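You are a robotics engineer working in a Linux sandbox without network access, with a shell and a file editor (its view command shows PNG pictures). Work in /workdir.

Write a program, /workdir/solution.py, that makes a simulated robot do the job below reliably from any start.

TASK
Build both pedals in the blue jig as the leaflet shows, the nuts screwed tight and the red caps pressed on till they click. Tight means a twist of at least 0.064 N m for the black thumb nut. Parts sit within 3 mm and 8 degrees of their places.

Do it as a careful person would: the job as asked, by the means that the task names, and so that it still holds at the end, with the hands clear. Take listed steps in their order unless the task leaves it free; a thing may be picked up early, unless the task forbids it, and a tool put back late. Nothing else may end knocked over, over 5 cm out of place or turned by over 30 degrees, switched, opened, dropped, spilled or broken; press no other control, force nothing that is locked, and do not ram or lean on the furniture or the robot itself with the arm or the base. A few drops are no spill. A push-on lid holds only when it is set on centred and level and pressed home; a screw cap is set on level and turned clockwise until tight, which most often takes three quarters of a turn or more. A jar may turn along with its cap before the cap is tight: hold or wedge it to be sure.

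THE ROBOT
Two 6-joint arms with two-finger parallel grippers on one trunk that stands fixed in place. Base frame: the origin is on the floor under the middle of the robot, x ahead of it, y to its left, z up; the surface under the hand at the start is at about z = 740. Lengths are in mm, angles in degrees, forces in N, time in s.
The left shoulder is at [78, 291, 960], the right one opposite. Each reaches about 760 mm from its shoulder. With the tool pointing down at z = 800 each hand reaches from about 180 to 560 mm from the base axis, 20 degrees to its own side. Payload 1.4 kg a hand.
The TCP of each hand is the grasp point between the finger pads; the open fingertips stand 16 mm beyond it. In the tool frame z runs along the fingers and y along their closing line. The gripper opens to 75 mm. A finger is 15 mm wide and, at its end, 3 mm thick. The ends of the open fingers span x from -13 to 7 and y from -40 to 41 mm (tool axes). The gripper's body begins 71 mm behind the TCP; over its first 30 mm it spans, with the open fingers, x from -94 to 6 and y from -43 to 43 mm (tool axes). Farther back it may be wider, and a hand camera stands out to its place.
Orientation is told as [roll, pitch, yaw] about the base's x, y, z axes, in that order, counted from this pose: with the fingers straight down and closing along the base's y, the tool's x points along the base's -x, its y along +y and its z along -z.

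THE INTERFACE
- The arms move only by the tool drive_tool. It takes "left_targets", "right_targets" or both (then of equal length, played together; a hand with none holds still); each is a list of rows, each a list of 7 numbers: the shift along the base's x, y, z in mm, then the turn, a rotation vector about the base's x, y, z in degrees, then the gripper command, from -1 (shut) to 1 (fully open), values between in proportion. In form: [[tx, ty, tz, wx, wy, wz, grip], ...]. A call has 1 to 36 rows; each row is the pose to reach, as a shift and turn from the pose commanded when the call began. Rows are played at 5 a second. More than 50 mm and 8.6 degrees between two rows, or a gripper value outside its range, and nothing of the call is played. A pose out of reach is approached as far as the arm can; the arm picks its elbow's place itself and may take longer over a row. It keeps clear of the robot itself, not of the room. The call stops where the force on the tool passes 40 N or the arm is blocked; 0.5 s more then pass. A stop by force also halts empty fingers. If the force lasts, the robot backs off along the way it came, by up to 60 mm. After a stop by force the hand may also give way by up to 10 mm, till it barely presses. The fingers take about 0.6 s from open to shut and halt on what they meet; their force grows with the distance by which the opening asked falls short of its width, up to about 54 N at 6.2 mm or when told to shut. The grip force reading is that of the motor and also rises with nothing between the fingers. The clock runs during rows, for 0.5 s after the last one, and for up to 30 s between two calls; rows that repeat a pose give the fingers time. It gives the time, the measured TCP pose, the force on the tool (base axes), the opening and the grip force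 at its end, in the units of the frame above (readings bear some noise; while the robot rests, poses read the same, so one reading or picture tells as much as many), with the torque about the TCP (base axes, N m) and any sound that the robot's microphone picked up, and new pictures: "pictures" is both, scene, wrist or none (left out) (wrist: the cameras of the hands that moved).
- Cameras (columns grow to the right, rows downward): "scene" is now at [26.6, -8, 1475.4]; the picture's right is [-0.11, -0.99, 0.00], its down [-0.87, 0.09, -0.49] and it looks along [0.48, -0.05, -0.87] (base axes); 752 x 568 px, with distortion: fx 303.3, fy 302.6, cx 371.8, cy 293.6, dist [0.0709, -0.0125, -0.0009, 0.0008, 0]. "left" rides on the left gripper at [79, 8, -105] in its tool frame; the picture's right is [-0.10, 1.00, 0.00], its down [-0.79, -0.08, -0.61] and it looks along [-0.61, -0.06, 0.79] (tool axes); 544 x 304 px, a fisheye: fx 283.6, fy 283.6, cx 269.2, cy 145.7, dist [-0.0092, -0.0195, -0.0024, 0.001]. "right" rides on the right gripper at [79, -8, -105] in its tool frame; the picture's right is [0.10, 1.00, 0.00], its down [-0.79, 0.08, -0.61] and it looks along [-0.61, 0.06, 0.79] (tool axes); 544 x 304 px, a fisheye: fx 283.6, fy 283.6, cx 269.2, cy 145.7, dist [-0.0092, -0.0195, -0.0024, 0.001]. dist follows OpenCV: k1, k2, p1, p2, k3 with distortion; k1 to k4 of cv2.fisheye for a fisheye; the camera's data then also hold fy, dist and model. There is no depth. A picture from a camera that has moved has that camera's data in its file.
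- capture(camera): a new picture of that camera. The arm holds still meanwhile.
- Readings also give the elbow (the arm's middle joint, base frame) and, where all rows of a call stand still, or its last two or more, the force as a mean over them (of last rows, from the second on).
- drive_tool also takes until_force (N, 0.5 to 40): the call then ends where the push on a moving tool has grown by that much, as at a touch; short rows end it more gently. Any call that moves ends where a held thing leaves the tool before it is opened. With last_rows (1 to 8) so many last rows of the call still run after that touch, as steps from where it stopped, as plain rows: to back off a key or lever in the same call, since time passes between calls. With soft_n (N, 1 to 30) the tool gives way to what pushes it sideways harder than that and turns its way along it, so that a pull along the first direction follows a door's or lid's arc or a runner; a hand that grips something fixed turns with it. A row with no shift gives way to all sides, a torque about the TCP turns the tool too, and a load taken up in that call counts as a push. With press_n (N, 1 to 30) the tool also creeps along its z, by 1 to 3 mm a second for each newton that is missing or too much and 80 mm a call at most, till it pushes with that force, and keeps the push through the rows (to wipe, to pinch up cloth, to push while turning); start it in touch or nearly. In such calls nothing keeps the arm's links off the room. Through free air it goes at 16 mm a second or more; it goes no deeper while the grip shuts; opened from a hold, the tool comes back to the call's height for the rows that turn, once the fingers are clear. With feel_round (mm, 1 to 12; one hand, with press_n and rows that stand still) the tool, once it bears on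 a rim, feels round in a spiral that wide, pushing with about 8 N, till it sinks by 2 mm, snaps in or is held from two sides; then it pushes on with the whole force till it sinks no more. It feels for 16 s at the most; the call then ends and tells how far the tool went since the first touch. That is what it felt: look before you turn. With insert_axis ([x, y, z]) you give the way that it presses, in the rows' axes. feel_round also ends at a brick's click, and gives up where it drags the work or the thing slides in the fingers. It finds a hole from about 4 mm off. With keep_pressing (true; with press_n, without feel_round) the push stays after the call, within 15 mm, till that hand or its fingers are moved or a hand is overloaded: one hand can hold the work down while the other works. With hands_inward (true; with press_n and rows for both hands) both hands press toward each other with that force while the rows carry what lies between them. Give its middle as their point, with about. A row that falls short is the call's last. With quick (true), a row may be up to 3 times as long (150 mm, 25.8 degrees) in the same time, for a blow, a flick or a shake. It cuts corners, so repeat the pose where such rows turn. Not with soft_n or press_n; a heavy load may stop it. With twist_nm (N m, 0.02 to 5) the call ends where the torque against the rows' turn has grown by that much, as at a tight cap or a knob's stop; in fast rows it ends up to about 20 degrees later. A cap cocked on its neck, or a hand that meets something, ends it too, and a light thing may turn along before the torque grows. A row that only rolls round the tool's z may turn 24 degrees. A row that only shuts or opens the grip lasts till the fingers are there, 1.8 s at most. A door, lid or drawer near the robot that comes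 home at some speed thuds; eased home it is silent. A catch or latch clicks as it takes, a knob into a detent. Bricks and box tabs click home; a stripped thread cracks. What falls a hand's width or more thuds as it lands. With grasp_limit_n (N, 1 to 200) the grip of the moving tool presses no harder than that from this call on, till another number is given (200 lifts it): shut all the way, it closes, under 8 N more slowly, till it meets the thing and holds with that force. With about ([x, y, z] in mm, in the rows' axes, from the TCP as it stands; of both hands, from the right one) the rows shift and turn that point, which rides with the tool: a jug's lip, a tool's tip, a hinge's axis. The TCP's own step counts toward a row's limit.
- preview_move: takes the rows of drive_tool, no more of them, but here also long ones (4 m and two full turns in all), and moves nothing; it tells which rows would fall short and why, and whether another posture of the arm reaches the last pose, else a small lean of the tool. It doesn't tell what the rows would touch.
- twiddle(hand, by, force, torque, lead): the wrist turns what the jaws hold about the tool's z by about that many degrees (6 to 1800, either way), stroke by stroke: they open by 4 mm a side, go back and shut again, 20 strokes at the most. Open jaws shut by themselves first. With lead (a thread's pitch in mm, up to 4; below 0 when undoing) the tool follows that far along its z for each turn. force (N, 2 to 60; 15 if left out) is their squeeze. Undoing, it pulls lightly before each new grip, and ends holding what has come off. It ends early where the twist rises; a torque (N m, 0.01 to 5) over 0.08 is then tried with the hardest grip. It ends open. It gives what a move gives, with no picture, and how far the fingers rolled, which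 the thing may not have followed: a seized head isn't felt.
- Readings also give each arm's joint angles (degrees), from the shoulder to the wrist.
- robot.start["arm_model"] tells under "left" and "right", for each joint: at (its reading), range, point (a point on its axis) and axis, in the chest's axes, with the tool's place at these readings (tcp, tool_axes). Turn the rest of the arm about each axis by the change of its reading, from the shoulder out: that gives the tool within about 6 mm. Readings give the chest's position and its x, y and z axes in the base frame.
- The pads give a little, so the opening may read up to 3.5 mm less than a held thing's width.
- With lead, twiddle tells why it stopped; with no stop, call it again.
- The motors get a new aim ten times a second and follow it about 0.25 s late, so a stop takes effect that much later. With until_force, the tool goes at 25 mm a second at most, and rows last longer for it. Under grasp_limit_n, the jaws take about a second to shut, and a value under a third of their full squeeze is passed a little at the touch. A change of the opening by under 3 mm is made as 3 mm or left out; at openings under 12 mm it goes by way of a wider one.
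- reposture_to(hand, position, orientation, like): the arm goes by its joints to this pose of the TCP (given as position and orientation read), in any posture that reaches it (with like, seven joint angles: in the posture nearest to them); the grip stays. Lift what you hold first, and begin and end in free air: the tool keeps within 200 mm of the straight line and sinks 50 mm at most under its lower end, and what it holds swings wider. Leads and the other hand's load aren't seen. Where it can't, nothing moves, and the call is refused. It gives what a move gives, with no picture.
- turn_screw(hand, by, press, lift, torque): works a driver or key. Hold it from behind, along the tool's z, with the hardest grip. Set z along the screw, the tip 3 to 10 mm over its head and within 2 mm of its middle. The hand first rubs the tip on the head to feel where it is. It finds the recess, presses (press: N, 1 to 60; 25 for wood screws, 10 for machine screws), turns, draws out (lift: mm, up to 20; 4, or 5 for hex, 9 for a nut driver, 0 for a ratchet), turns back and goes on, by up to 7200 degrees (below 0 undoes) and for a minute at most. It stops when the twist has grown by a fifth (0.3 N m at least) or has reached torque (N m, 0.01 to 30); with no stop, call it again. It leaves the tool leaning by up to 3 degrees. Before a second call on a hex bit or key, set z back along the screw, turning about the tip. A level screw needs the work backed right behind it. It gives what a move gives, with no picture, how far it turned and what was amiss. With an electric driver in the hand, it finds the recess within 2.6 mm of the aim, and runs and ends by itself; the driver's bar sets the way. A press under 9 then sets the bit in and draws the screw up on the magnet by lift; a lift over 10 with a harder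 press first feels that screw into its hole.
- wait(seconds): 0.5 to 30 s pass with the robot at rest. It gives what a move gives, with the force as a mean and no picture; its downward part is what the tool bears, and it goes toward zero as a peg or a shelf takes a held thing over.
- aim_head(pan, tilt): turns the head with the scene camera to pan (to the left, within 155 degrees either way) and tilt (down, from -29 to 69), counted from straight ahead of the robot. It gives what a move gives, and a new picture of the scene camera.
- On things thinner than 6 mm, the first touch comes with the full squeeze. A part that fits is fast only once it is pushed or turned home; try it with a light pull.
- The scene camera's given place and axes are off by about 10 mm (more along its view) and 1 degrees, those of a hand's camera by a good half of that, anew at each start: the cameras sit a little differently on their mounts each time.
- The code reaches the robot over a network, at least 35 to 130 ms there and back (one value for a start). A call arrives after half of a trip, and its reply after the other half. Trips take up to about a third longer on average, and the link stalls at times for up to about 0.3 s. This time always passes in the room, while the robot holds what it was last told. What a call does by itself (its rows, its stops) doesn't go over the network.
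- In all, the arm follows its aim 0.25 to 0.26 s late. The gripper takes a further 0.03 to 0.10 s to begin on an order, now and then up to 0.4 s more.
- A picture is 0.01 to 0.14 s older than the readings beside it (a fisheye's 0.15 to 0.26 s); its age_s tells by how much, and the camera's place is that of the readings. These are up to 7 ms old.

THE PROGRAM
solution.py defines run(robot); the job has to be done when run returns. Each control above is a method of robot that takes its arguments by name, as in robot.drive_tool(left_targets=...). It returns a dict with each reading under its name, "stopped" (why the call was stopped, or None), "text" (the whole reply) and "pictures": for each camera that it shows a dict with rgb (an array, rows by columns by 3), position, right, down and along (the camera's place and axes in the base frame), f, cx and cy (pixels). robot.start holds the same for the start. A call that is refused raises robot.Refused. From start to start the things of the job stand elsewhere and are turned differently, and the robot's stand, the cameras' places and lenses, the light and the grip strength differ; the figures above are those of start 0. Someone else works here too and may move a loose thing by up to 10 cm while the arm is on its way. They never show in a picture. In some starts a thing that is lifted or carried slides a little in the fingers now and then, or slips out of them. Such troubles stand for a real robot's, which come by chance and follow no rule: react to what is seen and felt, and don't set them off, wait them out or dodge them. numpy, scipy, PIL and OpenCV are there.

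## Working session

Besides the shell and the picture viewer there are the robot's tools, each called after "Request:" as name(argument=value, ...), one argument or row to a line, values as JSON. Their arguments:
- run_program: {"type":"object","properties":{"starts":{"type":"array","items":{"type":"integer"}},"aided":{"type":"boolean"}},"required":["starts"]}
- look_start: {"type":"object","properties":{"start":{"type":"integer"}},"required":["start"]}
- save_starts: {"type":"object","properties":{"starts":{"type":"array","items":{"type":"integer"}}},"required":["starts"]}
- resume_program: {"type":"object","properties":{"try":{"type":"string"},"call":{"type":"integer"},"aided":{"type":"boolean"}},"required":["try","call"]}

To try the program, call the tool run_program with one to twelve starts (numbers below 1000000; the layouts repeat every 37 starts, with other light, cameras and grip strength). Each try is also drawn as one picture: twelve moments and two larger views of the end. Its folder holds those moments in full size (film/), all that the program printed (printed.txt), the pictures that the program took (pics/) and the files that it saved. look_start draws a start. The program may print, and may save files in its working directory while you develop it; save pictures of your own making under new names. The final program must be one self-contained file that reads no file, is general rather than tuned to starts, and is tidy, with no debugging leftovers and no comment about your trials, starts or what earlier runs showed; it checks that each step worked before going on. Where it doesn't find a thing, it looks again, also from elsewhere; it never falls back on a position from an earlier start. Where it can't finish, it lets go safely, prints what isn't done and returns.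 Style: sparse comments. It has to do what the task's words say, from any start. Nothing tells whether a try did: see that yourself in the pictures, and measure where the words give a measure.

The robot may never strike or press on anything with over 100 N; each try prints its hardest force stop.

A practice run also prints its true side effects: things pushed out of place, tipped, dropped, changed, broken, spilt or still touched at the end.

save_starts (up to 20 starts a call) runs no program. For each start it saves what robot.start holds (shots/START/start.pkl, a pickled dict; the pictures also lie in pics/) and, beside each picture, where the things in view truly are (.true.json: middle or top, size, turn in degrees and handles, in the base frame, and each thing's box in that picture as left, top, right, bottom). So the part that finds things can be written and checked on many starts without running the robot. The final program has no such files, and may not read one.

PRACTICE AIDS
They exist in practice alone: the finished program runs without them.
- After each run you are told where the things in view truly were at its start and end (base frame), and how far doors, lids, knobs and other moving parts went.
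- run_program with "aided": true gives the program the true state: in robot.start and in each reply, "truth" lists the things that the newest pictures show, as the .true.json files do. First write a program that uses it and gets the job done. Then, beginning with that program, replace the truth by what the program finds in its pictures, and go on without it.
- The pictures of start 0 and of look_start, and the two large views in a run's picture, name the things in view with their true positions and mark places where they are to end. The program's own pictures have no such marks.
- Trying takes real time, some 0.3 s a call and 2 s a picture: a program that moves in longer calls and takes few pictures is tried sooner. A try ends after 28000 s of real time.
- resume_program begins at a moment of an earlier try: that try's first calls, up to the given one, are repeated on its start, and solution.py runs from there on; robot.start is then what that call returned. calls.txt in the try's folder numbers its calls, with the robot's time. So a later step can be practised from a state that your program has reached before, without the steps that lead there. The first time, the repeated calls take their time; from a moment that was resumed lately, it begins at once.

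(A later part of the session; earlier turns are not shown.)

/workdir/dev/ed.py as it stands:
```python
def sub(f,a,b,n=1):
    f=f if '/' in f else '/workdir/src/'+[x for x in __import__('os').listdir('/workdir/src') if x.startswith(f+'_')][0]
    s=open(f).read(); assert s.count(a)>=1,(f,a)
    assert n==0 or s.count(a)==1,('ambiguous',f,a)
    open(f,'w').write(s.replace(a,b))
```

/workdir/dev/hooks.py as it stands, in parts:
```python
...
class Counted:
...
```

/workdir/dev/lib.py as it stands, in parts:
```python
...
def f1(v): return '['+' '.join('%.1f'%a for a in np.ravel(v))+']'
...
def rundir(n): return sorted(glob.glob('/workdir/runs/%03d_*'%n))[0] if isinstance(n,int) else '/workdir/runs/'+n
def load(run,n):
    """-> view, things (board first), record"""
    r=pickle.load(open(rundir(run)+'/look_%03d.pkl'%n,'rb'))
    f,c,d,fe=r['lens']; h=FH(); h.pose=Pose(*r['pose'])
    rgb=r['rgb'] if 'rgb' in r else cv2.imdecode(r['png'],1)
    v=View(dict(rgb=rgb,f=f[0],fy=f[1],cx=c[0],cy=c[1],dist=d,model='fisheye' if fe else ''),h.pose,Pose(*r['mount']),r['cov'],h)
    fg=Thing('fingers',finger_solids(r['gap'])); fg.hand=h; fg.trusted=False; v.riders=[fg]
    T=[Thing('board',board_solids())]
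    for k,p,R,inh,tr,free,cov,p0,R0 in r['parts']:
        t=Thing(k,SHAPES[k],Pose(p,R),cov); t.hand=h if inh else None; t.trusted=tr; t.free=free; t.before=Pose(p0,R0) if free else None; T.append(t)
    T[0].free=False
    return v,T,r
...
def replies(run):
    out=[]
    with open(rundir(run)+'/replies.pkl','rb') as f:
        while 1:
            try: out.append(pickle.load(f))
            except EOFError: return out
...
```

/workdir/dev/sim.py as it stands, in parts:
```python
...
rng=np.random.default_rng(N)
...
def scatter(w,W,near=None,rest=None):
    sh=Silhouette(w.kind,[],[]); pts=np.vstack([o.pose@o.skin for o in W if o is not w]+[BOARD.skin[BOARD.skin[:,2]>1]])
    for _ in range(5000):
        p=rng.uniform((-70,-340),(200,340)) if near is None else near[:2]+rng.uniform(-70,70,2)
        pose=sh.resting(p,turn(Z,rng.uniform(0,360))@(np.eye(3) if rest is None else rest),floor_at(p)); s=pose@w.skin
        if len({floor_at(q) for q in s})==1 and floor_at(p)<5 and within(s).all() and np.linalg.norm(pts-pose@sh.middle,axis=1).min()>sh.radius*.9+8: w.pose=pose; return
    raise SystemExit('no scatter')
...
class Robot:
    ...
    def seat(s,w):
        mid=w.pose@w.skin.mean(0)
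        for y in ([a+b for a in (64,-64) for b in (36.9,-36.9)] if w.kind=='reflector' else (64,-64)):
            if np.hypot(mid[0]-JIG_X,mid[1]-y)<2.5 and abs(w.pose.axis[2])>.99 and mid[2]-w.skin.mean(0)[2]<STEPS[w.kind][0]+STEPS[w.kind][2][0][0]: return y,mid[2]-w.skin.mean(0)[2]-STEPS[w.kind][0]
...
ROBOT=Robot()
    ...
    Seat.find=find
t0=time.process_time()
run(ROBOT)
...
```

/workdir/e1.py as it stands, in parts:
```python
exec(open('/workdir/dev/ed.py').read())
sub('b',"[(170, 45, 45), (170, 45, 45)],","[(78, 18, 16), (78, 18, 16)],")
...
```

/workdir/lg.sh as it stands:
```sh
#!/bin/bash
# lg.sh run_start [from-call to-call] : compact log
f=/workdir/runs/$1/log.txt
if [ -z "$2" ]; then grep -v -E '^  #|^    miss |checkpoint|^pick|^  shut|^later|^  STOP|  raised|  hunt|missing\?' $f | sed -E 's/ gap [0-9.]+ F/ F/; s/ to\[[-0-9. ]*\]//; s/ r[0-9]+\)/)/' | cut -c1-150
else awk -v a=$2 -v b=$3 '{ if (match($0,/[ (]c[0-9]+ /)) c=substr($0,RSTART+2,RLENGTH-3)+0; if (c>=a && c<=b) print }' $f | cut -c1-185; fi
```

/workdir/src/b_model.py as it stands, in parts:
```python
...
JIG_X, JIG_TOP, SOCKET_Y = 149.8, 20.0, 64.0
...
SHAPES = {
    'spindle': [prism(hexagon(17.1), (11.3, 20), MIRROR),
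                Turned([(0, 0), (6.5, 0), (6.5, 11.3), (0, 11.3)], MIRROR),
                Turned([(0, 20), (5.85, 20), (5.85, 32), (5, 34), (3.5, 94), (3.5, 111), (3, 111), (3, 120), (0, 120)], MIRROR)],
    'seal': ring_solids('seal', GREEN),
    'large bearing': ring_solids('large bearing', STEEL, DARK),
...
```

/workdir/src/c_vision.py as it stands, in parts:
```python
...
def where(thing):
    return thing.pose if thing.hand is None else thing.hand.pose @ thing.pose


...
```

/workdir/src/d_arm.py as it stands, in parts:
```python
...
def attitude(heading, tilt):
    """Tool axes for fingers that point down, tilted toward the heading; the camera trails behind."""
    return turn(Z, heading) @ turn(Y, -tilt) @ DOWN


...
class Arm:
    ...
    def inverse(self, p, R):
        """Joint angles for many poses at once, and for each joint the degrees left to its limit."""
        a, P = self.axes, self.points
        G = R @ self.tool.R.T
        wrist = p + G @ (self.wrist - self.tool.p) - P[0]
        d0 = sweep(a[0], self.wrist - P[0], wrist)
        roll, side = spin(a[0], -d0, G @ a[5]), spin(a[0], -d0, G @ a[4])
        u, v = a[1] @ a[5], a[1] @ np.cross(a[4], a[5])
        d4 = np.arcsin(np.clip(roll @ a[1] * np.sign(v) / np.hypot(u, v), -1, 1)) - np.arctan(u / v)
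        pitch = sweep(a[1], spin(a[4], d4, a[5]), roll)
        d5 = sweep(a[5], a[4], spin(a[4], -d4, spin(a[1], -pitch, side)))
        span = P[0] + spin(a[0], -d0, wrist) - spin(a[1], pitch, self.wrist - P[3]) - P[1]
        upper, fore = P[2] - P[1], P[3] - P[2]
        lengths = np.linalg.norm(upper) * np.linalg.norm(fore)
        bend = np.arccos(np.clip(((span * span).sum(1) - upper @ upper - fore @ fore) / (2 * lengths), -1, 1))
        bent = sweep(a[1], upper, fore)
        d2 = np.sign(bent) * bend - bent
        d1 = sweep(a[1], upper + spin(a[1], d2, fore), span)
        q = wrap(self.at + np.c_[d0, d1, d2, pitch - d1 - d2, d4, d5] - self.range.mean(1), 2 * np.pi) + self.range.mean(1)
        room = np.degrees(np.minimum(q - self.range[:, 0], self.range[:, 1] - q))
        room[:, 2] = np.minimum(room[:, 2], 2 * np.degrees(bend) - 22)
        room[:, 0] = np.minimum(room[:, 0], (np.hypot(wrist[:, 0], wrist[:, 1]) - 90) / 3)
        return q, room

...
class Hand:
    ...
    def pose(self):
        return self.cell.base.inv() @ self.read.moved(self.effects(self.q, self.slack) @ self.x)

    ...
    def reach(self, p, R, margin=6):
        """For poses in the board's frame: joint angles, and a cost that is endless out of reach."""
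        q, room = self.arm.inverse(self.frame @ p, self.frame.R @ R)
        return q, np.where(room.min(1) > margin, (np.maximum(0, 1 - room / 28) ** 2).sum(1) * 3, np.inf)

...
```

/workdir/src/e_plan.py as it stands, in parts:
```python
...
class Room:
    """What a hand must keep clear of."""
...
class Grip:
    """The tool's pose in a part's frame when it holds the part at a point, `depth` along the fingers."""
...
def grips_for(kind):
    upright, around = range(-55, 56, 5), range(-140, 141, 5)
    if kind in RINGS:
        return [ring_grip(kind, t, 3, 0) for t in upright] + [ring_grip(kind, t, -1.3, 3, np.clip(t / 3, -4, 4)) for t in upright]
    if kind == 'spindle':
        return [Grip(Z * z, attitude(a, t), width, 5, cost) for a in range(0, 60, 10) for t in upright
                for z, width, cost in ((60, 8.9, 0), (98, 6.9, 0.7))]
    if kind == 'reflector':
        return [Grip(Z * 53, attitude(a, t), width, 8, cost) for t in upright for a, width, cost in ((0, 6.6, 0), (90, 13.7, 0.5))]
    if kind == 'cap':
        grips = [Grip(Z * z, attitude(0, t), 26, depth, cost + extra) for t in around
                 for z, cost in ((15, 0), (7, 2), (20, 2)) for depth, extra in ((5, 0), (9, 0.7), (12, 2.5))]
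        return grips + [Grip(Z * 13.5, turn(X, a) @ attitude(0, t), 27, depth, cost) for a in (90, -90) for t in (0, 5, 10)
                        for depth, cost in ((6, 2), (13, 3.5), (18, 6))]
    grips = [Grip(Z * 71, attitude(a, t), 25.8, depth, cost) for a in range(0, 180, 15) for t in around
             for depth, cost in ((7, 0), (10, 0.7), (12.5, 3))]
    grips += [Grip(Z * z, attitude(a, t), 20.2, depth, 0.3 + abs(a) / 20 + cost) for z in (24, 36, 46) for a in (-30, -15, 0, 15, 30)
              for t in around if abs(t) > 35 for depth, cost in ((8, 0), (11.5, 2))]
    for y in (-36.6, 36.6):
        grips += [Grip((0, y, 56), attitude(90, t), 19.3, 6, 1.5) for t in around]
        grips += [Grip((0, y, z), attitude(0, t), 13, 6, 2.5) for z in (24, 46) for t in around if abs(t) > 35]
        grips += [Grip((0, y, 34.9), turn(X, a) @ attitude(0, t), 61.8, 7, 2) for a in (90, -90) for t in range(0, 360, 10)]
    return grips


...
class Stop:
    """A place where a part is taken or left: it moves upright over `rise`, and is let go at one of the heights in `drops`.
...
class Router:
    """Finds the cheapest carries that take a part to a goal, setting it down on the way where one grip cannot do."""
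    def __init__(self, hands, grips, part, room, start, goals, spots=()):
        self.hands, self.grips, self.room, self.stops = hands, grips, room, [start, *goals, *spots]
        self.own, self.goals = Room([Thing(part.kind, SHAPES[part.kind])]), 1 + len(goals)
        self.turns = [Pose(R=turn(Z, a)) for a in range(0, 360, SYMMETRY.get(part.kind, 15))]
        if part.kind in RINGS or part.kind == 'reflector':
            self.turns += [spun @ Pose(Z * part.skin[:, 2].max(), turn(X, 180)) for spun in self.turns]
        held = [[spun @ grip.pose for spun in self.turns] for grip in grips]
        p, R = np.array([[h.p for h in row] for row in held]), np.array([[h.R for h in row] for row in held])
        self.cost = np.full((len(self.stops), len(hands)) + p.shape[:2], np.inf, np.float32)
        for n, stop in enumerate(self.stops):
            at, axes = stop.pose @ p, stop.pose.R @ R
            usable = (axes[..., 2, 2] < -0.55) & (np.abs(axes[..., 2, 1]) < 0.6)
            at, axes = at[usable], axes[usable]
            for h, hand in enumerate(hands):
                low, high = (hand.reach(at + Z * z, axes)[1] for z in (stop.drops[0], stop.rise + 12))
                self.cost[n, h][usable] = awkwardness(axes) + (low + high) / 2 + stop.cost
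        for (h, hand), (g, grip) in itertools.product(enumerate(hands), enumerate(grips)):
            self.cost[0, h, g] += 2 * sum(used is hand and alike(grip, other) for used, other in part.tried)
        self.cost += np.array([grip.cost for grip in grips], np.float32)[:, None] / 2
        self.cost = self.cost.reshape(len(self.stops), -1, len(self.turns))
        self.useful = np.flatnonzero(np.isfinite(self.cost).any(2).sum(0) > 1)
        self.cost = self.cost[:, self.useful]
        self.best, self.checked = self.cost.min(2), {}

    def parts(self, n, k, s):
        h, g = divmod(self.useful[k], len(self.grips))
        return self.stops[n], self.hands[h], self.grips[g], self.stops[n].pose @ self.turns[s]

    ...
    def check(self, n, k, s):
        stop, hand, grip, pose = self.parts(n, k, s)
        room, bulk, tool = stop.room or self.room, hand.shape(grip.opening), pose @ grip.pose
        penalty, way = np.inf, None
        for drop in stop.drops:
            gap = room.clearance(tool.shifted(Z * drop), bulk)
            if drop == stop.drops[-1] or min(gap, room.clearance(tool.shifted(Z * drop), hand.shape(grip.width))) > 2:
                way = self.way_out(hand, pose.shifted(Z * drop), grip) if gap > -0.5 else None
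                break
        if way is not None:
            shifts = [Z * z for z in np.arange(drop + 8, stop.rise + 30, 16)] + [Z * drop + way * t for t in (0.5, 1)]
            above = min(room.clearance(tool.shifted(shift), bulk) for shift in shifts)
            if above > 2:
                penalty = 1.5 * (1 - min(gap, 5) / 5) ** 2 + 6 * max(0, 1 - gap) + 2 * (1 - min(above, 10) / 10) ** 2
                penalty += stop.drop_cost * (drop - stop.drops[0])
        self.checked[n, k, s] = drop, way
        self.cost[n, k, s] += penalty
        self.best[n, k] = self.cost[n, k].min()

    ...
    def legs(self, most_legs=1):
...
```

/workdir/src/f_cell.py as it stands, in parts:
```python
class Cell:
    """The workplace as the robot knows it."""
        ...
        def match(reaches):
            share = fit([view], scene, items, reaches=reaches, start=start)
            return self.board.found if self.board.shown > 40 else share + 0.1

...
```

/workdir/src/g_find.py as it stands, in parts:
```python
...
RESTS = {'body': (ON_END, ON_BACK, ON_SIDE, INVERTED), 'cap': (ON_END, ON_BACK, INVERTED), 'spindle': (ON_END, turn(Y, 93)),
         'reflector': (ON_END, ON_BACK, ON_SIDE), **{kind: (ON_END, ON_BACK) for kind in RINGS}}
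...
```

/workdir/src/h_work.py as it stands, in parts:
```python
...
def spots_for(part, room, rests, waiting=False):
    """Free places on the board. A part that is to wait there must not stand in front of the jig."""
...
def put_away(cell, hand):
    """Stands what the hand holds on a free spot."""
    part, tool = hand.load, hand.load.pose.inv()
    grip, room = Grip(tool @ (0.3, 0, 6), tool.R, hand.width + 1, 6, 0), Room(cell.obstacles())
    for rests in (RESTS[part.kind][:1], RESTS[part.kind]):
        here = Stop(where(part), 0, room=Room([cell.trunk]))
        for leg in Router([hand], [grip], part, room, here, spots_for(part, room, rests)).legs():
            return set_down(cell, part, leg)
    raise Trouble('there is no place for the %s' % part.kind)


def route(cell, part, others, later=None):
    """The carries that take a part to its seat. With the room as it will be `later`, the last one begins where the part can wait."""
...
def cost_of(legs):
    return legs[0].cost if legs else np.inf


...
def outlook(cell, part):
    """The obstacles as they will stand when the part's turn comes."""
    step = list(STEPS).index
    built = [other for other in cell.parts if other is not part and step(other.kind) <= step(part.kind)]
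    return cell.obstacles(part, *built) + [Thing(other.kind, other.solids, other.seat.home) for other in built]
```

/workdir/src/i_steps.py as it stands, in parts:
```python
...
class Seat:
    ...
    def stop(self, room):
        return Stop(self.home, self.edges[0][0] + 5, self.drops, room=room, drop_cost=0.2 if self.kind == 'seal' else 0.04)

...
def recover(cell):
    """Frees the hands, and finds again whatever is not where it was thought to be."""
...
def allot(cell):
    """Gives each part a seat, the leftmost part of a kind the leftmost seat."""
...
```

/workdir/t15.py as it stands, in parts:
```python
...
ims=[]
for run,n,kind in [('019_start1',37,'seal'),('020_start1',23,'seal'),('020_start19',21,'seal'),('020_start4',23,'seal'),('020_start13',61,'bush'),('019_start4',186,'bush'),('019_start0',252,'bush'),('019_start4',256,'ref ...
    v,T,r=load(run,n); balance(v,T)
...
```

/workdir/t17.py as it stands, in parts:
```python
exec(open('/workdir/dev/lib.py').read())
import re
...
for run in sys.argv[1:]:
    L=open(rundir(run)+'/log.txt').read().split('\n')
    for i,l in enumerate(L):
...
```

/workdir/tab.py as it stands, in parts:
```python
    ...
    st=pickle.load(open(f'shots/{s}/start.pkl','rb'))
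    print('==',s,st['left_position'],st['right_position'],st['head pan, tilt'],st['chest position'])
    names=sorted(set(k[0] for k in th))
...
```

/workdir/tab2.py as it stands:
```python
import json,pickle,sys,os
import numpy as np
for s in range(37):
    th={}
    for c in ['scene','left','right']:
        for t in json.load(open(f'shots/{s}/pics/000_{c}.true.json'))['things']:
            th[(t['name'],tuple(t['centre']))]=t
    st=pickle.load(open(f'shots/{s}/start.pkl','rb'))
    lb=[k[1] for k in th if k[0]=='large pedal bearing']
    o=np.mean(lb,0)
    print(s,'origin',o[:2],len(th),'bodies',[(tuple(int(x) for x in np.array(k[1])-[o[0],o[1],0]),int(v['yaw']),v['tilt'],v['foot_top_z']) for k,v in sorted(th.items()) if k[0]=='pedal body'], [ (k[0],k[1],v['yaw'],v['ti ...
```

```bash
cd /workdir && export OMP_NUM_THREADS=1 && python3 - <<'E'
exec(open('/workdir/dev/lib.py').read())
import re
D=[]
for run in ('021_start47','021_start52','021_start60','021_start56','019_start0','019_start4','019_start1','019_start19'):
    L=open(rundir(run)+'/log.txt').read().split('\n'); n=None; el=[]
    for l in L:
        m=re.match(r'  #(\d+) c(\d+) (\w) \d+ \S+ e\[(.*?)\]',l)
        if m: n=int(m.group(1)); e=np.array(m.group(4).split(),float)
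        m=re.match(r'    miss (\S+) (\S+) (\S+) .*F\[(.*?)\] lag\[(.*?)\]',l)
        if m:
            r=pickle.load(open(rundir(run)+'/look_%03d.pkl'%n,'rb'))
            D.append((np.degrees(r['q'][2]),*np.abs(np.array(m.groups()[:3],float)),np.linalg.norm(np.array(m.group(4).split(),float)),np.linalg.norm(np.array(m.group(5).split(),float)),np.linalg.norm(e))); el.append(D[-1][0])
    print(run,f1(np.percentile(el,[0,5,25,50])))
D=np.array(D)
for a,b in zip((0,30,35,40,45,50,60,80,100),(30,35,40,45,50,60,80,100,180)):
    k=(D[:,0]>=a)&(D[:,0]<b)
    if k.any(): print(a,b,k.sum(),'mean',f1(D[k,1:].mean(0)),'max',f1(D[k,1:].max(0)))
for n,name,k,r in replies('021_start52')[108:140]:
    if 'right_joint angles' in r: print(n,name,f1(r['right_joint angles']),f1(r['right_position']),[l[:150] for l in r['text'].split('\n') if 'row' in l])
E
```

```text
021_start47 [44.4 57.0 72.2 84.0]
021_start52 [24.7 37.7 44.1 52.2]
021_start60 [43.2 50.0 76.5 90.6]
021_start56 [32.4 41.7 49.9 72.7]
019_start0 [24.7 46.9 58.5 68.0]
019_start4 [46.4 50.5 62.9 70.9]
019_start1 [42.1 51.7 70.8 75.5]
019_start19 [15.0 18.5 39.3 51.5]
0 30 14 mean [6.8 0.7 10.0 3.4 7.9 10.4] max [21.5 1.5 26.3 9.0 16.0 31.0]
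30 35 2 mean [1.8 1.0 3.0 5.6 5.2 8.4] max [3.0 1.8 4.7 9.9 8.3 14.2]
35 40 18 mean [0.6 0.7 1.1 4.3 1.8 0.8] max [1.4 2.8 3.4 13.0 5.2 2.9]
40 45 32 mean [1.0 0.8 1.2 3.5 1.8 1.1] max [8.9 2.2 6.5 11.4 14.9 10.4]
45 50 60 mean [0.9 0.6 1.5 3.9 1.7 0.8] max [3.3 1.7 5.3 10.8 4.1 2.4]
50 60 101 mean [0.9 0.7 1.5 3.4 1.6 0.8] max [3.4 3.3 6.7 9.4 6.1 5.3]
60 80 354 mean [0.7 0.6 1.0 3.0 1.3 0.5] max [6.9 2.4 6.0 8.9 6.4 1.6]
80 100 188 mean [0.6 0.7 1.2 2.5 1.3 0.6] max [3.5 2.6 9.3 8.3 3.6 2.8]
100 180 154 mean [0.6 0.7 1.1 1.8 1.4 0.6] max [2.2 3.0 7.3 14.7 3.6 2.2]
110 drive_tool [21.4 62.7 0.0 40.2 53.9 89.0 -2.2] [582.2 -94.1 846.8] []
111 drive_tool [21.6 64.3 0.0 36.7 55.6 89.1 -1.9] [584.6 -90.6 848.8] []
112 drive_tool [21.8 65.1 0.0 37.0 54.7 89.1 -1.8] [585.0 -88.9 840.3] []
114 drive_tool [21.6 63.9 0.0 40.0 52.6 89.2 -1.4] [584.7 -91.0 837.4] []
116 drive_tool [21.7 64.1 0.0 39.3 52.9 89.3 -1.4] [585.7 -89.8 839.6] []
118 drive_tool [21.7 64.1 0.0 39.3 52.9 89.3 -1.4] [585.7 -89.8 839.6] []
120 drive_tool [21.7 64.4 0.0 40.9 51.0 89.3 -1.4] [586.0 -89.6 829.2] []
121 drive_tool [21.7 64.3 0.0 41.5 50.4 89.3 -1.4] [585.8 -89.7 827.5] []
122 drive_tool [21.7 64.5 0.0 41.0 50.7 89.4 -1.4] [586.3 -90.0 827.7] []
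123 drive_tool [21.7 64.5 0.0 40.9 50.5 89.8 -1.3] [588.3 -90.5 829.2] []
124 drive_tool [21.8 64.0 0.0 42.3 49.7 89.6 -1.2] [586.1 -89.4 827.2] []
125 drive_tool [21.7 63.3 0.0 42.2 47.9 89.6 -1.2] [595.5 -86.8 836.5] []
126 drive_tool [21.8 63.9 0.0 41.7 49.4 89.7 -1.2] [589.8 -88.0 831.3] []
127 drive_tool [21.7 64.0 0.0 41.1 48.8 89.4 -1.1] [594.4 -86.4 834.0] []
129 drive_tool [21.8 64.2 0.0 39.3 50.5 89.4 -1.1] [594.3 -85.2 841.3] []
130 drive_tool [21.7 63.9 0.0 41.0 51.1 89.2 -1.4] [586.5 -89.6 834.0] []
132 drive_tool [21.5 63.9 0.0 41.0 51.1 89.2 -1.5] [587.1 -91.1 834.0] []
134 drive_tool [21.5 63.1 0.0 42.7 50.3 89.2 -1.9] [585.4 -92.5 833.5] []
136 drive_tool [21.6 63.8 0.0 42.9 49.6 89.2 -1.8] [585.4 -91.4 826.3] []
137 drive_tool [21.6 64.2 0.0 43.6 48.6 89.2 -1.8] [585.5 -91.4 819.5] []
138 drive_tool [21.5 64.1 0.0 44.1 48.1 89.2 -1.8] [585.5 -91.5 818.1] []
139 drive_tool [21.5 64.4 0.0 43.4 48.5 89.2 -1.8] [586.4 -91.3 818.6] []
```

```bash
cd /workdir && export OMP_NUM_THREADS=1 && python3 - <<'E'
exec(open('/workdir/dev/ed.py').read())
sub('d',"2 * np.degrees(bend) - 22)","np.degrees(bend) - 16)")
sub('d',"""(np.maximum(0, 1 - room / 28) ** 2).sum(1) * 3, np.inf)""","""np.maximum(0, 1 - room / 28) ** 2 @ (3, 3, 9, 3, 3, 3), np.inf)""")
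sub('e',"""    The last carry may only begin at a stop that is ready.\"\"\"""","""    The last carry may only begin at a stop that is ready. A stop without a rise is the hand that holds the part.\"\"\"""")
sub('e',"""            at, axes = stop.pose @ p, stop.pose.R @ R
""","""            if stop.rise is None:
                self.cost[n] = 0
                continue
            at, axes = stop.pose @ p, stop.pose.R @ R
""")
sub('e',"""        stop, hand, grip, pose = self.parts(n, k, s)
        room,""","""        stop, hand, grip, pose = self.parts(n, k, s)
        if stop.rise is None:
            self.checked[n, k, s] = 0, None
            return
        room,""")
sub('h',"""        here = Stop(where(part), 0, room=Room([cell.trunk]))
        for leg in Router([hand], [grip], part, room, here, spots_for(part, room, rests)).legs():""","""        for leg in Router([hand], [grip], part, room, Stop(where(part), None), spots_for(part, room, rests)).legs():""")
E
grep -E '^route|TROUBLE|WORLD [^c]|set down|in the way|^later' off/stub_23/log.txt | cut -c1-220 | tail -n 32; echo; grep -E '^route|TROUBLE|WORLD [^c]|set down|in the way|^later' off/stub_25/log.txt | cut -c1-220 | head -n 40; echo;  grep -E '^route|TROUBLE|WORLD [^c]|set down|in the way|^later' off/stub_5drop/log.txt | cut -c1-220 | head -n 20; python3 -c "
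import pickle,numpy as np
np.set_printoptions(precision=1,suppress=True)
c=pickle.load(open('/workdir/dev/caps.pkl','rb'))
for k in (23,25): print(k,c.get(k))
print([k for k in range(37) if len(c.get(k,[]))<2])"; python3 tab2.py
```

```text
later cap [379.9 137.7 1.0] inf (c35 t78 r56)
route cap  inf to wait (c35 t78 r62)
TROUBLE there is no way to carry the cap (c35 t78 r72)
route spindle r(0,10)(0,10) g[0.0 60.0] d0 to[149.8 -64.0] 0.0  (c40 t88 r73)
route spindle l(20,15)(-40,15) g[0.0 60.0] d0 to[149.8 64.0] 0.0  (c57 t117 r73)
route seal r(-45,-15)(-60,-15) g[0.0 2.0] d4 to[149.8 64.0] 2.6  (c74 t146 r81)
route seal r(45,-15)(120,-15) g[0.0 2.0] d4 to[149.8 -64.0] 2.3  (c101 t199 r89)
route large bearing r(45,10)(0,10) g[0.0 3.5] d20 to[149.8 -64.0] 1.1  (c128 t251 r95)
route large bearing r(45,10)(30,10) g[0.0 3.5] d20 to[149.8 64.0] 1.1  (c143 t276 r100)
route body l(-20,40)(90,-50) g[0.0 36.0] d0 to[175.0 265.0] > l(45,25)(-45,25) g[0.0 71.0] d0 to[149.8 64.0] 7.8  (c158 t300 r102)
set down body [175.0 265.0 0.0] [0.0 0.0 1.0] (c166 t316 r102)
    WORLD let go body [175.0 264.9 0.0] drop 0.0
route body l(45,25)(-45,25) g[0.0 71.0] d0 to[149.8 64.0] 0.7  (c178 t340 r103)
route body r(-66,15)(0,15) g[0.0 71.0] d0 to[149.8 -64.0] 0.1  (c199 t373 r104)
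route small bearing r(60,15)(45,15) g[0.0 3.0] d12 to[149.8 -64.0] 0.9  (c221 t410 r110)
route small bearing r(60,15)(45,15) g[0.0 3.0] d12 to[149.8 64.0] 0.9  (c248 t453 r117)
route bush r(30,10)(45,10) g[0.0 4.0] d6 to[149.8 64.0] 1.0  (c274 t493 r121)
route bush r(30,10)(45,10) g[0.0 4.0] d6 to[149.8 -64.0] 1.0  (c300 t530 r126)
route nut r(45,10)(15,10) g[0.0 5.5] d3 to[149.8 -64.0] 0.4  (c327 t573 r129)
route nut r(45,15)(15,15) g[0.0 5.5] d3 to[149.8 64.0] 0.4  (c397 t752 r136)
route cap  inf  (c467 t933 r148)
TROUBLE there is no way to carry the cap (c467 t933 r148)
route cap  inf  (c472 t946 r154)
TROUBLE there is no way to carry the cap (c472 t946 r154)
route cap  inf  (c477 t957 r162)
TROUBLE there is no way to carry the cap (c477 t957 r162)
route cap  inf  (c482 t968 r168)
TROUBLE there is no way to carry the cap (c482 t968 r168)
route cap  inf  (c487 t979 r172)
TROUBLE there is no way to carry the cap (c487 t979 r172)
route cap  inf  (c492 t990 r176)
TROUBLE there is no way to carry the cap (c492 t990 r176)

later body [238.0 183.0 -9.0] 2.7 (c26 t67 r3)
later body [230.2 -170.5 1.0] 22.6 (c26 t67 r6)
later cap [256.2 -46.8 1.0] inf (c26 t67 r14)
route cap l(-12,50)(-150,-40) g[0.0 20.0] d0 to[50.0 0.0] > r(0,35)(0,35) g[0.0 15.0] d3 to[149.8 -64.0] 16.2 to wait (c26 t67 r19)
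set down cap [50.0 0.0 0.0] [0.0 0.0 1.0] (c35 t79 r30)
    WORLD let go cap [49.9 -0.1 0.0] drop 0.0
route cap r(0,35)(0,35) g[0.0 15.0] d3 to[149.8 -64.0] 1.9 to wait (c47 t105 r31)
later cap [237.6 91.0 1.0] inf (c47 t105 r38)
route cap l(6,44)(-90,5) g[0.0 13.5] d0 to[68.5 70.0] > l(0,50)(90,-40) g[0.0 15.0] d0 to[45.0 250.0] > l(30,30)(-45,30) g[0.0 15.0] d3 to[149.8 64.0] 18.0 to wait (c47 t105 r45)
set down cap [68.5 70.0 13.0] [-1.0 0.0 0.0] (c54 t117 r45)
    WORLD let go cap [68.5 70.1 12.9] drop 0.0
route cap l(0,50)(90,-40) g[0.0 15.0] d0 to[45.0 250.0] > l(30,30)(-45,30) g[0.0 15.0] d3 to[149.8 64.0] 8.8 to wait (c66 t137 r47)
set down cap [45.0 250.0 0.0] [0.0 0.0 1.0] (c73 t146 r47)
    WORLD let go cap [45.0 249.9 0.0] drop 0.0
route cap l(30,30)(-45,30) g[0.0 15.0] d3 to[149.8 64.0] 1.2 to wait (c85 t171 r49)
route spindle r(0,30)(0,30) g[0.0 60.0] d0 to[149.8 -64.0] 1.1  (c85 t171 r49)
route spindle l(0,25)(0,25) g[0.0 60.0] d0 to[149.8 64.0] 0.6  (c102 t199 r49)
route seal l(45,35)(-30,35) g[0.0 2.0] d8 to[149.8 64.0] 3.8  (c119 t231 r52)
route seal r(45,35)(30,35) g[0.0 2.0] d8 to[149.8 -64.0] 3.8  (c144 t273 r54)
route large bearing r(45,30)(30,30) g[0.0 3.5] d8 to[149.8 -64.0] 1.9  (c170 t321 r56)
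route large bearing l(45,30)(-15,30) g[0.0 3.5] d8 to[149.8 64.0] 1.8  (c185 t347 r57)
route body l(1,40)(-60,40) g[0.0 71.0] d0 to[149.8 64.0] 2.7  (c201 t378 r57)
route body  inf  (c222 t409 r60)
in the way cap [49.9 -0.1 0.0]
route cap l(-45,10)(-75,10) g[0.0 15.0] d0 to[50.0 0.0] > r(0,35)(0,35) g[0.0 15.0] d3 to[149.8 -64.0] 4.9 to wait (c222 t409 r64)
set down cap [50.0 0.0 0.0] [0.0 0.0 1.0] (c229 t419 r64)
    WORLD let go cap [50.0 0.1 0.0] drop 0.0
route cap r(0,35)(0,35) g[0.0 15.0] d3 to[149.8 -64.0] 1.9 to wait (c241 t436 r64)
route body  inf  (c241 t436 r66)
in the way cap [50.0 0.1 0.0]
route cap l(-45,10)(-75,10) g[0.0 15.0] d0 to[50.0 0.0] > r(0,35)(0,35) g[0.0 15.0] d3 to[149.8 -64.0] 4.9 to wait (c241 t436 r70)
set down cap [50.0 0.0 0.0] [0.0 0.0 1.0] (c248 t445 r71)
    WORLD let go cap [50.0 0.0 0.0] drop 0.0
route cap r(0,35)(0,35) g[0.0 15.0] d3 to[149.8 -64.0] 1.9 to wait (c260 t462 r71)
route body  inf  (c260 t462 r73)
in the way cap [50.0 0.0 0.0]
route cap l(-45,10)(-75,10) g[0.0 15.0] d0 to[50.0 0.0] > r(0,35)(0,35) g[0.0 15.0] d3 to[149.8 -64.0] 4.9 to wait (c260 t462 r77)
set down cap [50.0 0.0 0.0] [0.0 0.0 1.0] (c267 t471 r78)
    WORLD let go cap [50.0 0.0 0.0] drop 0.0
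route cap r(0,35)(0,35) g[0.0 15.0] d3 to[149.8 -64.0] 1.9 to wait (c279 t488 r78)

later body [240.0 -30.0 -12.0] 0.1 (c26 t61 r6)
later body [162.0 274.0 0.0] 0.4 (c26 t61 r6)
later cap [-61.0 -276.4 -12.0] 0.8 (c26 t61 r7)
later cap [318.0 285.6 1.0] 8.8 (c26 t61 r9)
route spindle r(0,10)(0,10) g[0.0 60.0] d0 to[149.8 -64.0] 0.0  (c26 t61 r9)
    WORLD drop spindle [257.5 -202.9 -2.4] [-0.3 -1.0 -0.1]
TROUBLE the spindle slipped out of the fingers (c36 t80 r9)
route spindle  inf  (c47 t101 r14)
TROUBLE there is no way to carry the spindle (c47 t101 r22)
route spindle  inf  (c51 t112 r27)
TROUBLE there is no way to carry the spindle (c51 t112 r35)
route spindle  inf  (c55 t123 r41)
TROUBLE there is no way to carry the spindle (c55 t123 r49)
route spindle  inf  (c59 t134 r54)
TROUBLE there is no way to carry the spindle (c59 t134 r62)
route spindle  inf  (c63 t145 r66)
TROUBLE there is no way to carry the spindle (c63 t145 r75)
23 [(array([ -48.6, -338. ,    1.5]), array([0., 0., 1.])), (array([369. , 145.6,   1. ]), array([-0.8,  0.6,  0. ])), (array([331.4, 206.8,   1. ]), array([0.5, 0.9, 0. ]))]
25 [(array([243., -44.,   1.]), array([ 1. , -0.2,  0. ])), (array([239. ,  77.6,   1. ]), array([ 0.1, -1. ,  0. ]))]
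[0, 1, 4, 6, 12, 18, 20, 21, 26, 27, 28, 29, 33, 34, 36]
0 origin [332. -25.] 16 bodies [((48, -182, 792), -99, 0, [752.0, 832.0]), ((180, 215, 796), -90, 0, [756.0, 836.0])] []
1 origin [332. -75.] 16 bodies [((-11, -313, 792), -11, 0, [752.0, 832.0]), ((204, 282, 792), 7, 0, [752.0, 832.0])] []
2 origin [432.  75.] 16 bodies [((-72, -249, 780), 70, 0, [740.0, 820.0]), ((279, 295, 754), -90, 89, [739.0, 768.0])] []
3 origin [382. -25.] 16 bodies [((-68, -42, 780), -106, 0, [740.0, 820.0]), ((264, 35, 753), -92, 90, [740.0, 766.0])] []
4 origin [332.  25.] 16 bodies [((155, -181, 793), 140, 7, [748.0, 838.0]), ((180, 215, 796), -90, 0, [756.0, 836.0])] []
5 origin [282. -75.] 16 bodies [((162, 274, 792), -126, 0, [752.0, 832.0]), ((240, -30, 780), -85, 0, [740.0, 820.0])] []
6 origin [282. -25.] 16 bodies [((58, -289, 792), 104, 0, [752.0, 832.0]), ((260, 322, 753), 123, 90, [740.0, 766.0])] []
7 origin [232. -75.] 16 bodies [((-9, -375, 764), 179, 74, [740.0, 788.0]), ((58, 310, 792), -99, 0, [752.0, 832.0])] []
8 origin [382. -75.] 16 bodies [((116, -340, 780), -17, 0, [740.0, 820.0]), ((264, 228, 756), 122, 95, [736.0, 776.0])] []
9 origin [382.  25.] 16 bodies [((174, -252, 792), 14, 0, [752.0, 832.0]), ((265, 190, 756), -128, 95, [736.0, 776.0])] []
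10 origin [282. -25.] 16 bodies [((30, -348, 780), -176, 0, [740.0, 820.0]), ((142, 249, 772), 51, 81, [749.0, 796.0])] [('pedal spindle', (383.0, 258.0, 814.0), -89.0, 3)]
11 origin [382.  25.] 16 bodies [((20, -331, 780), 180, 0, [740.0, 820.0]), ((281, 20, 753), 86, 90, [740.0, 766.0])] []
12 origin [332.  25.] 16 bodies [((130, 193, 792), 99, 0, [752.0, 832.0]), ((243, -161, 780), -104, 0, [740.0, 820.0])] []
13 origin [282.  25.] 16 bodies [((46, 147, 792), 92, 0, [752.0, 832.0]), ((150, -301, 792), 75, 0, [752.0, 832.0])] []
14 origin [332. -25.] 16 bodies [((243, -206, 783), 39, 9, [736.0, 829.0]), ((266, 273, 757), 121, 96, [737.0, 776.0])] []
15 origin [432. -25.] 16 bodies [((146, -359, 756), -27, 95, [736.0, 776.0]), ((216, 143, 766), -162, 90, [737.0, 795.0])] []
16 origin [382. -25.] 16 bodies [((34, -373, 764), 168, 74, [738.0, 789.0]), ((216, 274, 792), 36, 0, [752.0, 832.0])] []
17 origin [282. -75.] 16 bodies [((175, 265, 792), 41, 0, [752.0, 832.0]), ((270, -172, 756), 125, 94, [736.0, 775.0])] []
18 origin [332. -75.] 16 bodies [((189, 250, 792), 111, 0, [752.0, 832.0]), ((191, -181, 792), -29, 0, [752.0, 832.0])] []
19 origin [382.  25.] 16 bodies [((55, -39, 792), -109, 0, [752.0, 832.0]), ((215, 150, 792), 90, 0, [752.0, 832.0])] []
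20 origin [332. -25.] 16 bodies [((46, -40, 792), 98, 0, [752.0, 832.0]), ((160, 231, 792), -178, 0, [752.0, 832.0])] []
21 origin [332. -25.] 16 bodies [((50, -307, 792), 69, 0, [752.0, 832.0]), ((151, 203, 793), 177, 7, [748.0, 838.0])] []
22 origin [432. -25.] 16 bodies [((180, -215, 796), -90, 0, [756.0, 836.0]), ((206, 274, 792), 32, 0, [752.0, 832.0])] []
23 origin [ 282. -125.] 16 bodies [((181, -290, 792), -156, 0, [752.0, 832.0]), ((270, 89, 753), 70, 90, [740.0, 766.0])] []
24 origin [382.  25.] 16 bodies [((187, -257, 793), 120, 7, [748.0, 838.0]), ((241, 227, 783), -170, 9, [736.0, 829.0])] []
25 origin [432.  25.] 16 bodies [((238, 183, 783), 151, 9, [736.0, 830.0]), ((270, -167, 753), -85, 90, [737.0, 769.0])] []
26 origin [432. -25.] 16 bodies [((-74, -228, 780), 104, 0, [740.0, 820.0]), ((186, 269, 792), -120, 0, [752.0, 832.0])] []
27 origin [332. -75.] 16 bodies [((30, -346, 780), 176, 0, [740.0, 820.0]), ((242, 212, 780), 103, 0, [740.0, 820.0])] []
28 origin [332. -25.] 16 bodies [((159, -186, 793), -54, 7, [748.0, 838.0]), ((204, 260, 792), 11, 0, [752.0, 832.0])] []
29 origin [382.  25.] 16 bodies [((124, -334, 780), 5, 0, [740.0, 820.0]), ((217, 250, 792), 136, 0, [752.0, 832.0])] []
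30 origin [432. -75.] 16 bodies [((150, 214, 793), -143, 4, [750.0, 836.0]), ((195, -170, 792), -177, 0, [752.0, 832.0])] []
31 origin [432. -75.] 16 bodies [((183, -287, 792), -58, 0, [752.0, 832.0]), ((188, 310, 792), 115, 0, [752.0, 832.0])] []
32 origin [ 432. -125.] 16 bodies [((167, -254, 792), 1, 0, [752.0, 832.0]), ((216, 273, 792), 59, 0, [752.0, 832.0])] []
33 origin [432. -25.] 16 bodies [((183, 262, 792), 113, 0, [752.0, 832.0]), ((263, -164, 756), -46, 95, [736.0, 777.0])] []
34 origin [382.  25.] 16 bodies [((153, 286, 792), 103, 0, [752.0, 832.0]), ((182, -265, 793), 72, 6, [749.0, 837.0])] []
35 origin [382.  75.] 16 bodies [((147, -204, 792), 47, 0, [752.0, 832.0]), ((211, 224, 792), -101, 0, [752.0, 832.0])] []
36 origin [ 382. -125.] 16 bodies [((57, 90, 792), -102, 0, [752.0, 832.0]), ((76, -45, 792), 83, 0, [752.0, 832.0])] []
```

```bash
cd /workdir && export OMP_NUM_THREADS=1 && python3 - <<'E'
exec(open('/workdir/dev/ed.py').read())
sub('e',"""        return [Grip(Z * z, attitude(a, t), width, 5, cost) for a in range(0, 60, 10) for t in upright
                for z, width, cost in ((60, 8.9, 0), (98, 6.9, 0.7))]""","""        grips = [Grip(Z * z, attitude(a, t), width, 5, cost) for a in range(0, 60, 10) for t in upright
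                 for z, width, cost in ((60, 8.9, 0), (98, 6.9, 0.7))]
        return grips + [Grip(Z * 60, attitude(a, t), 8.9, 11.5, 4, np.clip(t, -2, 2)) for a in range(0, 60, 10) for t in range(-90, 91, 5)]""")
s=open('/workdir/dev/sim.py').read()
a,b=s.split('t0=time.process_time()')
open('/workdir/dev/sim.py','w').write(a+"if len(sys.argv)>4: exec(open('/workdir/'+sys.argv[4]).read()); sys.exit()\nt0=time.process_time()"+b)
E
cat > t18.py <<'E'
cell=Cell(Counted(ROBOT)); recover(cell); allot(cell)
for kind in FAULT.split(','):
    kind=kind.replace('_',' ')
    part=[p for p in cell.parts if p.kind==kind][0]; home=part.pose
    others=[t for t in outlook(cell,part) if not(t.kind==kind and abs(t.pose.p[0]-JIG_X)<1)]
    for rest in RESTS[kind]:
        out=[]
        for k in range(5):
            t=rng.uniform(0,1); near=home.p*t+part.seat.home.p*(1-t)
            try: scatter(part,[o for o in others if o.kind in SHAPES],near,rest)
            except SystemExit: continue
            part.rise=24; t0=time.time(); legs=route(cell,part,others); out.append('%s %d %.0f(%.0fs)'%(f1(part.pose.p[:2]),len(legs),cost_of(legs),time.time()-t0))
        print(N,kind,f1(rest[2]),*out,flush=True)
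    part.pose=home
E
(timeout 500 python3 dev/sim.py stub 19 spindle,seal,reflector,nut t18.py > /tmp/a.txt 2>&1 & timeout 500 python3 dev/sim.py stub 13 spindle,large_bearing,small_bearing,bush,cap,body t18.py > /tmp/b.txt 2>&1; wait); cat /tmp/a.txt /tmp/b.txt
```

```text
19 spindle [0.0 0.0 1.0] [155.7 254.3] 1 0(0s) [157.3 255.9] 1 0(0s) [154.3 255.9] 1 0(0s)
19 spindle [-1.0 0.0 -0.1]
19 seal [0.0 0.0 1.0] [194.5 55.0] 0 inf(16s) [62.9 90.1] 1 7(6s) [77.6 18.2] 1 7(5s) [78.9 99.4] 1 7(6s) [83.5 136.7] 1 7(6s)
19 seal [-1.0 0.0 0.0] [45.3 122.9] 1 10(8s) [42.0 126.5] 1 9(5s) [88.7 125.8] 1 9(7s) [97.1 100.5] 1 11(7s) [33.3 127.7] 1 8(6s)
19 reflector [0.0 0.0 1.0] [47.3 69.7] 1 2(0s) [42.4 136.8] 1 2(0s) [81.3 51.4] 1 2(0s) [81.9 81.1] 1 2(0s) [70.7 75.3] 1 2(0s)
19 reflector [-1.0 0.0 0.0] [58.1 19.5] 0 inf(2s) [66.7 128.4] 0 inf(1s) [81.0 -34.6] 0 inf(2s) [49.3 83.6] 0 inf(2s) [86.6 25.4] 0 inf(1s)
19 reflector [0.0 1.0 0.0] [66.9 -16.3] 0 inf(2s) [67.1 131.1] 0 inf(2s) [99.1 92.8] 0 inf(3s) [81.8 106.6] 0 inf(2s) [19.8 67.9] 0 inf(2s)
19 nut [0.0 0.0 1.0] [89.4 140.4] 1 5(1s) [193.4 104.9] 0 inf(8s) [100.3 111.5] 1 6(2s) [64.6 109.1] 1 4(2s) [87.4 191.3] 1 6(2s)
19 nut [-1.0 0.0 0.0] [88.3 82.4] 1 14(3s) [53.1 289.2] 1 14(1s) [59.7 205.6] 0 inf(2s) [100.2 122.1] 1 14(2s) [94.8 7.5] 1 20(11s)
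13 spindle [0.0 0.0 1.0] [49.4 299.2] 1 0(0s) [158.9 174.1] 1 0(0s) [203.8 165.0] 1 0(0s)
13 spindle [-1.0 0.0 -0.1] [100.4 338.7] 3 42(10s)
13 large bearing [0.0 0.0 1.0] [23.4 9.2] 1 4(12s) [88.2 71.9] 1 4(9s) [62.3 62.0] 1 4(10s) [99.3 40.2] 1 6(13s) [58.4 75.3] 1 4(11s)
13 large bearing [-1.0 0.0 0.0] [82.0 56.9] 1 6(1s) [67.6 74.4] 1 5(1s) [100.9 34.2] 2 25(28s) [8.3 -10.6] 1 5(1s) [80.6 108.2] 0 inf(17s)
13 small bearing [0.0 0.0 1.0] [107.1 37.7] 1 9(54s) [32.5 195.1] 1 4(14s) [47.1 150.2] 1 4(15s) [40.8 124.4] 1 4(15s) [41.4 148.7] 1 4(15s)
13 small bearing [-1.0 0.0 0.0] [88.5 69.2] 1 5(1s) [33.6 189.6] 1 6(1s) [40.2 134.6] 1 5(1s) [88.8 56.5] 1 5(1s) [55.9 155.7] 1 6(1s)
13 bush [0.0 0.0 1.0] [20.3 139.6] 1 4(9s) [91.9 72.2] 1 5(11s) [-20.0 33.1] 1 4(9s) [-26.2 102.3] 1 4(9s) [70.4 76.9] 1 4(9s)
13 bush [-1.0 0.0 0.0] [-0.0 134.3] 1 14(6s) [42.0 62.8] 0 inf(8s) [49.8 127.4] 1 13(4s) [-3.4 81.9] 1 15(7s) [-34.0 111.2] 1 8(2s)
13 cap [0.0 0.0 1.0] [74.0 -58.9] 1 0(0s) [34.7 -77.4] 1 0(0s) [60.7 -134.0] 1 0(0s) [85.4 -50.2] 1 0(0s) [71.3 -100.8] 1 0(0s)
13 cap [-1.0 0.0 0.0] [73.3 -33.5] 2 8(2s) [57.0 -123.2] 2 8(2s) [28.5 -83.3] 2 8(2s) [65.2 -37.7] 2 8(2s) [59.1 -52.0] 2 8(2s)
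13 cap [0.0 0.0 -1.0] [23.5 -73.3] 3 18(18s) [76.4 -103.0] 3 18(15s) [91.0 -88.1] 3 19(19s) [58.8 -40.3] 3 18(16s) [65.3 -10.8] 3 18(15s)
13 body [0.0 0.0 1.0] [60.7 57.4] 1 0(1s) [61.0 91.3] 1 0(0s) [58.5 77.1] 1 0(0s) [60.1 22.5] 1 0(0s) [58.2 77.7] 1 0(0s)
13 body [-1.0 0.0 0.0]
13 body [0.0 1.0 0.0] [27.3 28.0] 3 15(3s) [33.6 36.9] 2 8(0s) [72.5 40.5] 2 7(0s) [44.1 108.4] 2 7(0s)
13 body [0.0 0.0 -1.0] [58.8 70.1] 3 19(3s) [55.9 68.3] 3 19(3s) [58.7 61.3] 3 19(3s) [61.6 32.8] 3 19(2s)
```

```bash
cd /workdir && grep -l -E 'slipped|left the' runs/*/log.txt runs/*/printed.txt 2>/dev/null; grep -E 'slipped|left the' runs/*/log.txt | cut -c1-200 | head; echo; grep -E 'SLID' runs/01[89]*/log.txt runs/02*/log.txt | cut -c1-160; ls runs | tr '\n' ' '; ./lg.sh 021_start60 48 67
```

```text
runs/019_start1/log.txt
runs/020_start19/log.txt
runs/019_start1/printed.txt
runs/020_start19/printed.txt
runs/019_start1/log.txt:  TEXT c911 stopped in row 13 (right hand): the held thing left the tool; the commanded pose is now the measured one
runs/019_start1/log.txt:  STOP stopped in row 13 (right hand): the held thing left the tool; the commanded pose is now the measured one
runs/019_start1/log.txt:  raised: the body slipped out of the fingers
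runs/019_start1/log.txt:TROUBLE the body slipped out of the fingers (c913 t1647 r6072)
runs/020_start19/log.txt:  TEXT c201 stopped in row 8 (left hand): the held thing left the tool; the commanded pose is now the measured one
runs/020_start19/log.txt:  STOP stopped in row 8 (left hand): the held thing left the tool; the commanded pose is now the measured one
runs/020_start19/log.txt:  raised: the body slipped out of the fingers
runs/020_start19/log.txt:TROUBLE the body slipped out of the fingers (c203 t478 r1643)

runs/019_start0/log.txt:    SLID [-4.2 -0.2 3.5][0.2 4.6 0.9] 0.43
runs/019_start0/log.txt:    SLID [-0.1 0.1 1.5][-0.2 6.9 -0.3] 0.41
runs/019_start0/log.txt:    SLID [-0.0 0.2 -0.6][0.4 -3.1 1.4] 0.82
runs/019_start19/log.txt:    SLID [-1.5 0.1 0.5][-0.1 -10.6 0.5] 0.53
runs/019_start4/log.txt:    SLID [-1.0 0.0 1.9][-1.6 4.0 -0.5] 0.69
runs/020_start13/log.txt:    SLID [-2.0 0.0 1.8][-0.2 -4.4 0.2] 0.72
runs/021_start47/log.txt:    SLID [-2.4 0.1 2.7][-0.1 -0.2 -0.3] 0.60
runs/021_start47/log.txt:    SLID [0.8 0.4 -1.7][-0.7 1.1 -1.6] 0.89
runs/021_start60/log.txt:    SLID [7.1 0.9 9.3][-0.3 4.8 2.3] 0.85
002_start1 004_start0 005_start10 005_start15 005_start16 005_start2 005_start26 005_start3 005_start7 005_start8 006_start0 006_start4 007_start0 008_start0 009_start0 010_start0 011_start0 012_start0 012_start32 013_start0 014_start0 015_start0 016_start0 017_start0 017_start10 017_start11 017_start14 017_start15 017_start16 017_start2 017_start25 017_start3 017_start32 017_start7 017_start8 018_start32 019_start0 019_start1 019_start19 019_start4 020_start1 020_start13 020_start19 020_start4 021_start47 021_start52 021_start56 021_start60 == checkpoint (c48 t109 r150) {'drive_tool': 79, 'aim_head': 3, 'capture': 37}
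route spindle l(20,15)(-40,15) g[0.0 60.0] d0 to[149.8 64.0] 0.0  (c48 t109 r150)
pick spindle [102.9 280.0 2.0] l(20,15)(-40,15) g[0.0 60.0] d0 to[149.8 64.0] (c48 t109 r150)
  #17 c51 l 592 0.91 e[0.1 -0.7 1.9][-0.3 0.0 -0.1] | spindle 71 0.92 d[0.0 -0.0 -0.0][0.3 -0.9 0.0]
  #18 c53 l 725 0.92 e[0.3 1.0 0.4][-0.1 -0.2 -0.0] | spindle 90 0.94 d[-0.1 -0.1 0.0][-0.3 0.7 -0.0]
    miss -1.0 -0.1 0.6 [0.0 -0.9 0.2] gap 17.3 F[-0.8 0.1 0.8] lag[-0.2 -0.5 0.7]
  shut gap 7.8 F[-0.7 -0.5 -0.3] lag[-0.2 -0.1 -0.1]
  #19 c56 l 701 0.93 e[0.1 0.6 -0.3][0.0 0.1 0.1] | spindle 66 0.46 d[-3.8 -1.4 1.8][1.2 -4.0 -0.6]
    SLID [7.1 0.9 9.3][-0.3 4.8 2.3] 0.85
  #20 c59 l 1210 0.90 e[0.8 0.8 -1.3][0.2 -0.1 0.1] | spindle 83 0.79 d[-0.1 0.0 0.1][0.0 -0.3 0.6]
    miss -0.7 0.9 -1.3 [0.4 -0.3 -0.5] gap 7.1 F[-2.6 3.3 -0.5] lag[-0.4 0.2 0.1]
  #21 c61 l 1196 0.90 e[0.1 0.2 -0.7][0.1 -0.0 -0.0] | spindle 80 0.80 d[-0.1 0.2 -0.1][-0.1 0.1 0.1]
    miss -0.8 0.4 -2.4 [0.4 -0.1 -0.2] gap 7.1 F[2.0 -1.6 -0.7] lag[-0.5 0.8 -2.0]
  edge 16 at 10.3 [-0.6 0.7] gap 7.1 F[1.5 -0.8 1.6] lag[-0.4 0.4 0.2]
  edge 11 at 4.6 [-0.6 0.4] gap 7.1 F[1.8 -1.2 -0.1] lag[-0.3 0.5 -0.5]
  edge 5 at -0.3 [-0.3 0.0] gap 7.1 F[-0.4 -0.1 2.8] lag[-0.0 0.3 1.0]
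  lowered [-0.2 0.2 -0.3] gap 7.1 F[-0.4 -0.1 2.8] lag[-0.0 0.3 1.0]
  #22 c66 l 1163 0.90 e[0.3 -0.3 0.3][-0.0 -0.2 0.0]
  in seat spindle [-0.0 0.1 0.3] 0.85 90 True
== checkpoint (c67 t141 r227) {'drive_tool': 140, 'aim_head': 3, 'capture': 50}
route seal r(-45,-15)(-60,-15) g[0.0 2.0] d4 to[149.8 64.0] 2.6  (c67 t141 r234)
pick seal [0.0 155.0 10.0] r(-45,-15)(-60,-15) g[0.0 2.0] d4 to[149.8 64.0] (c67 t141 r234)
```

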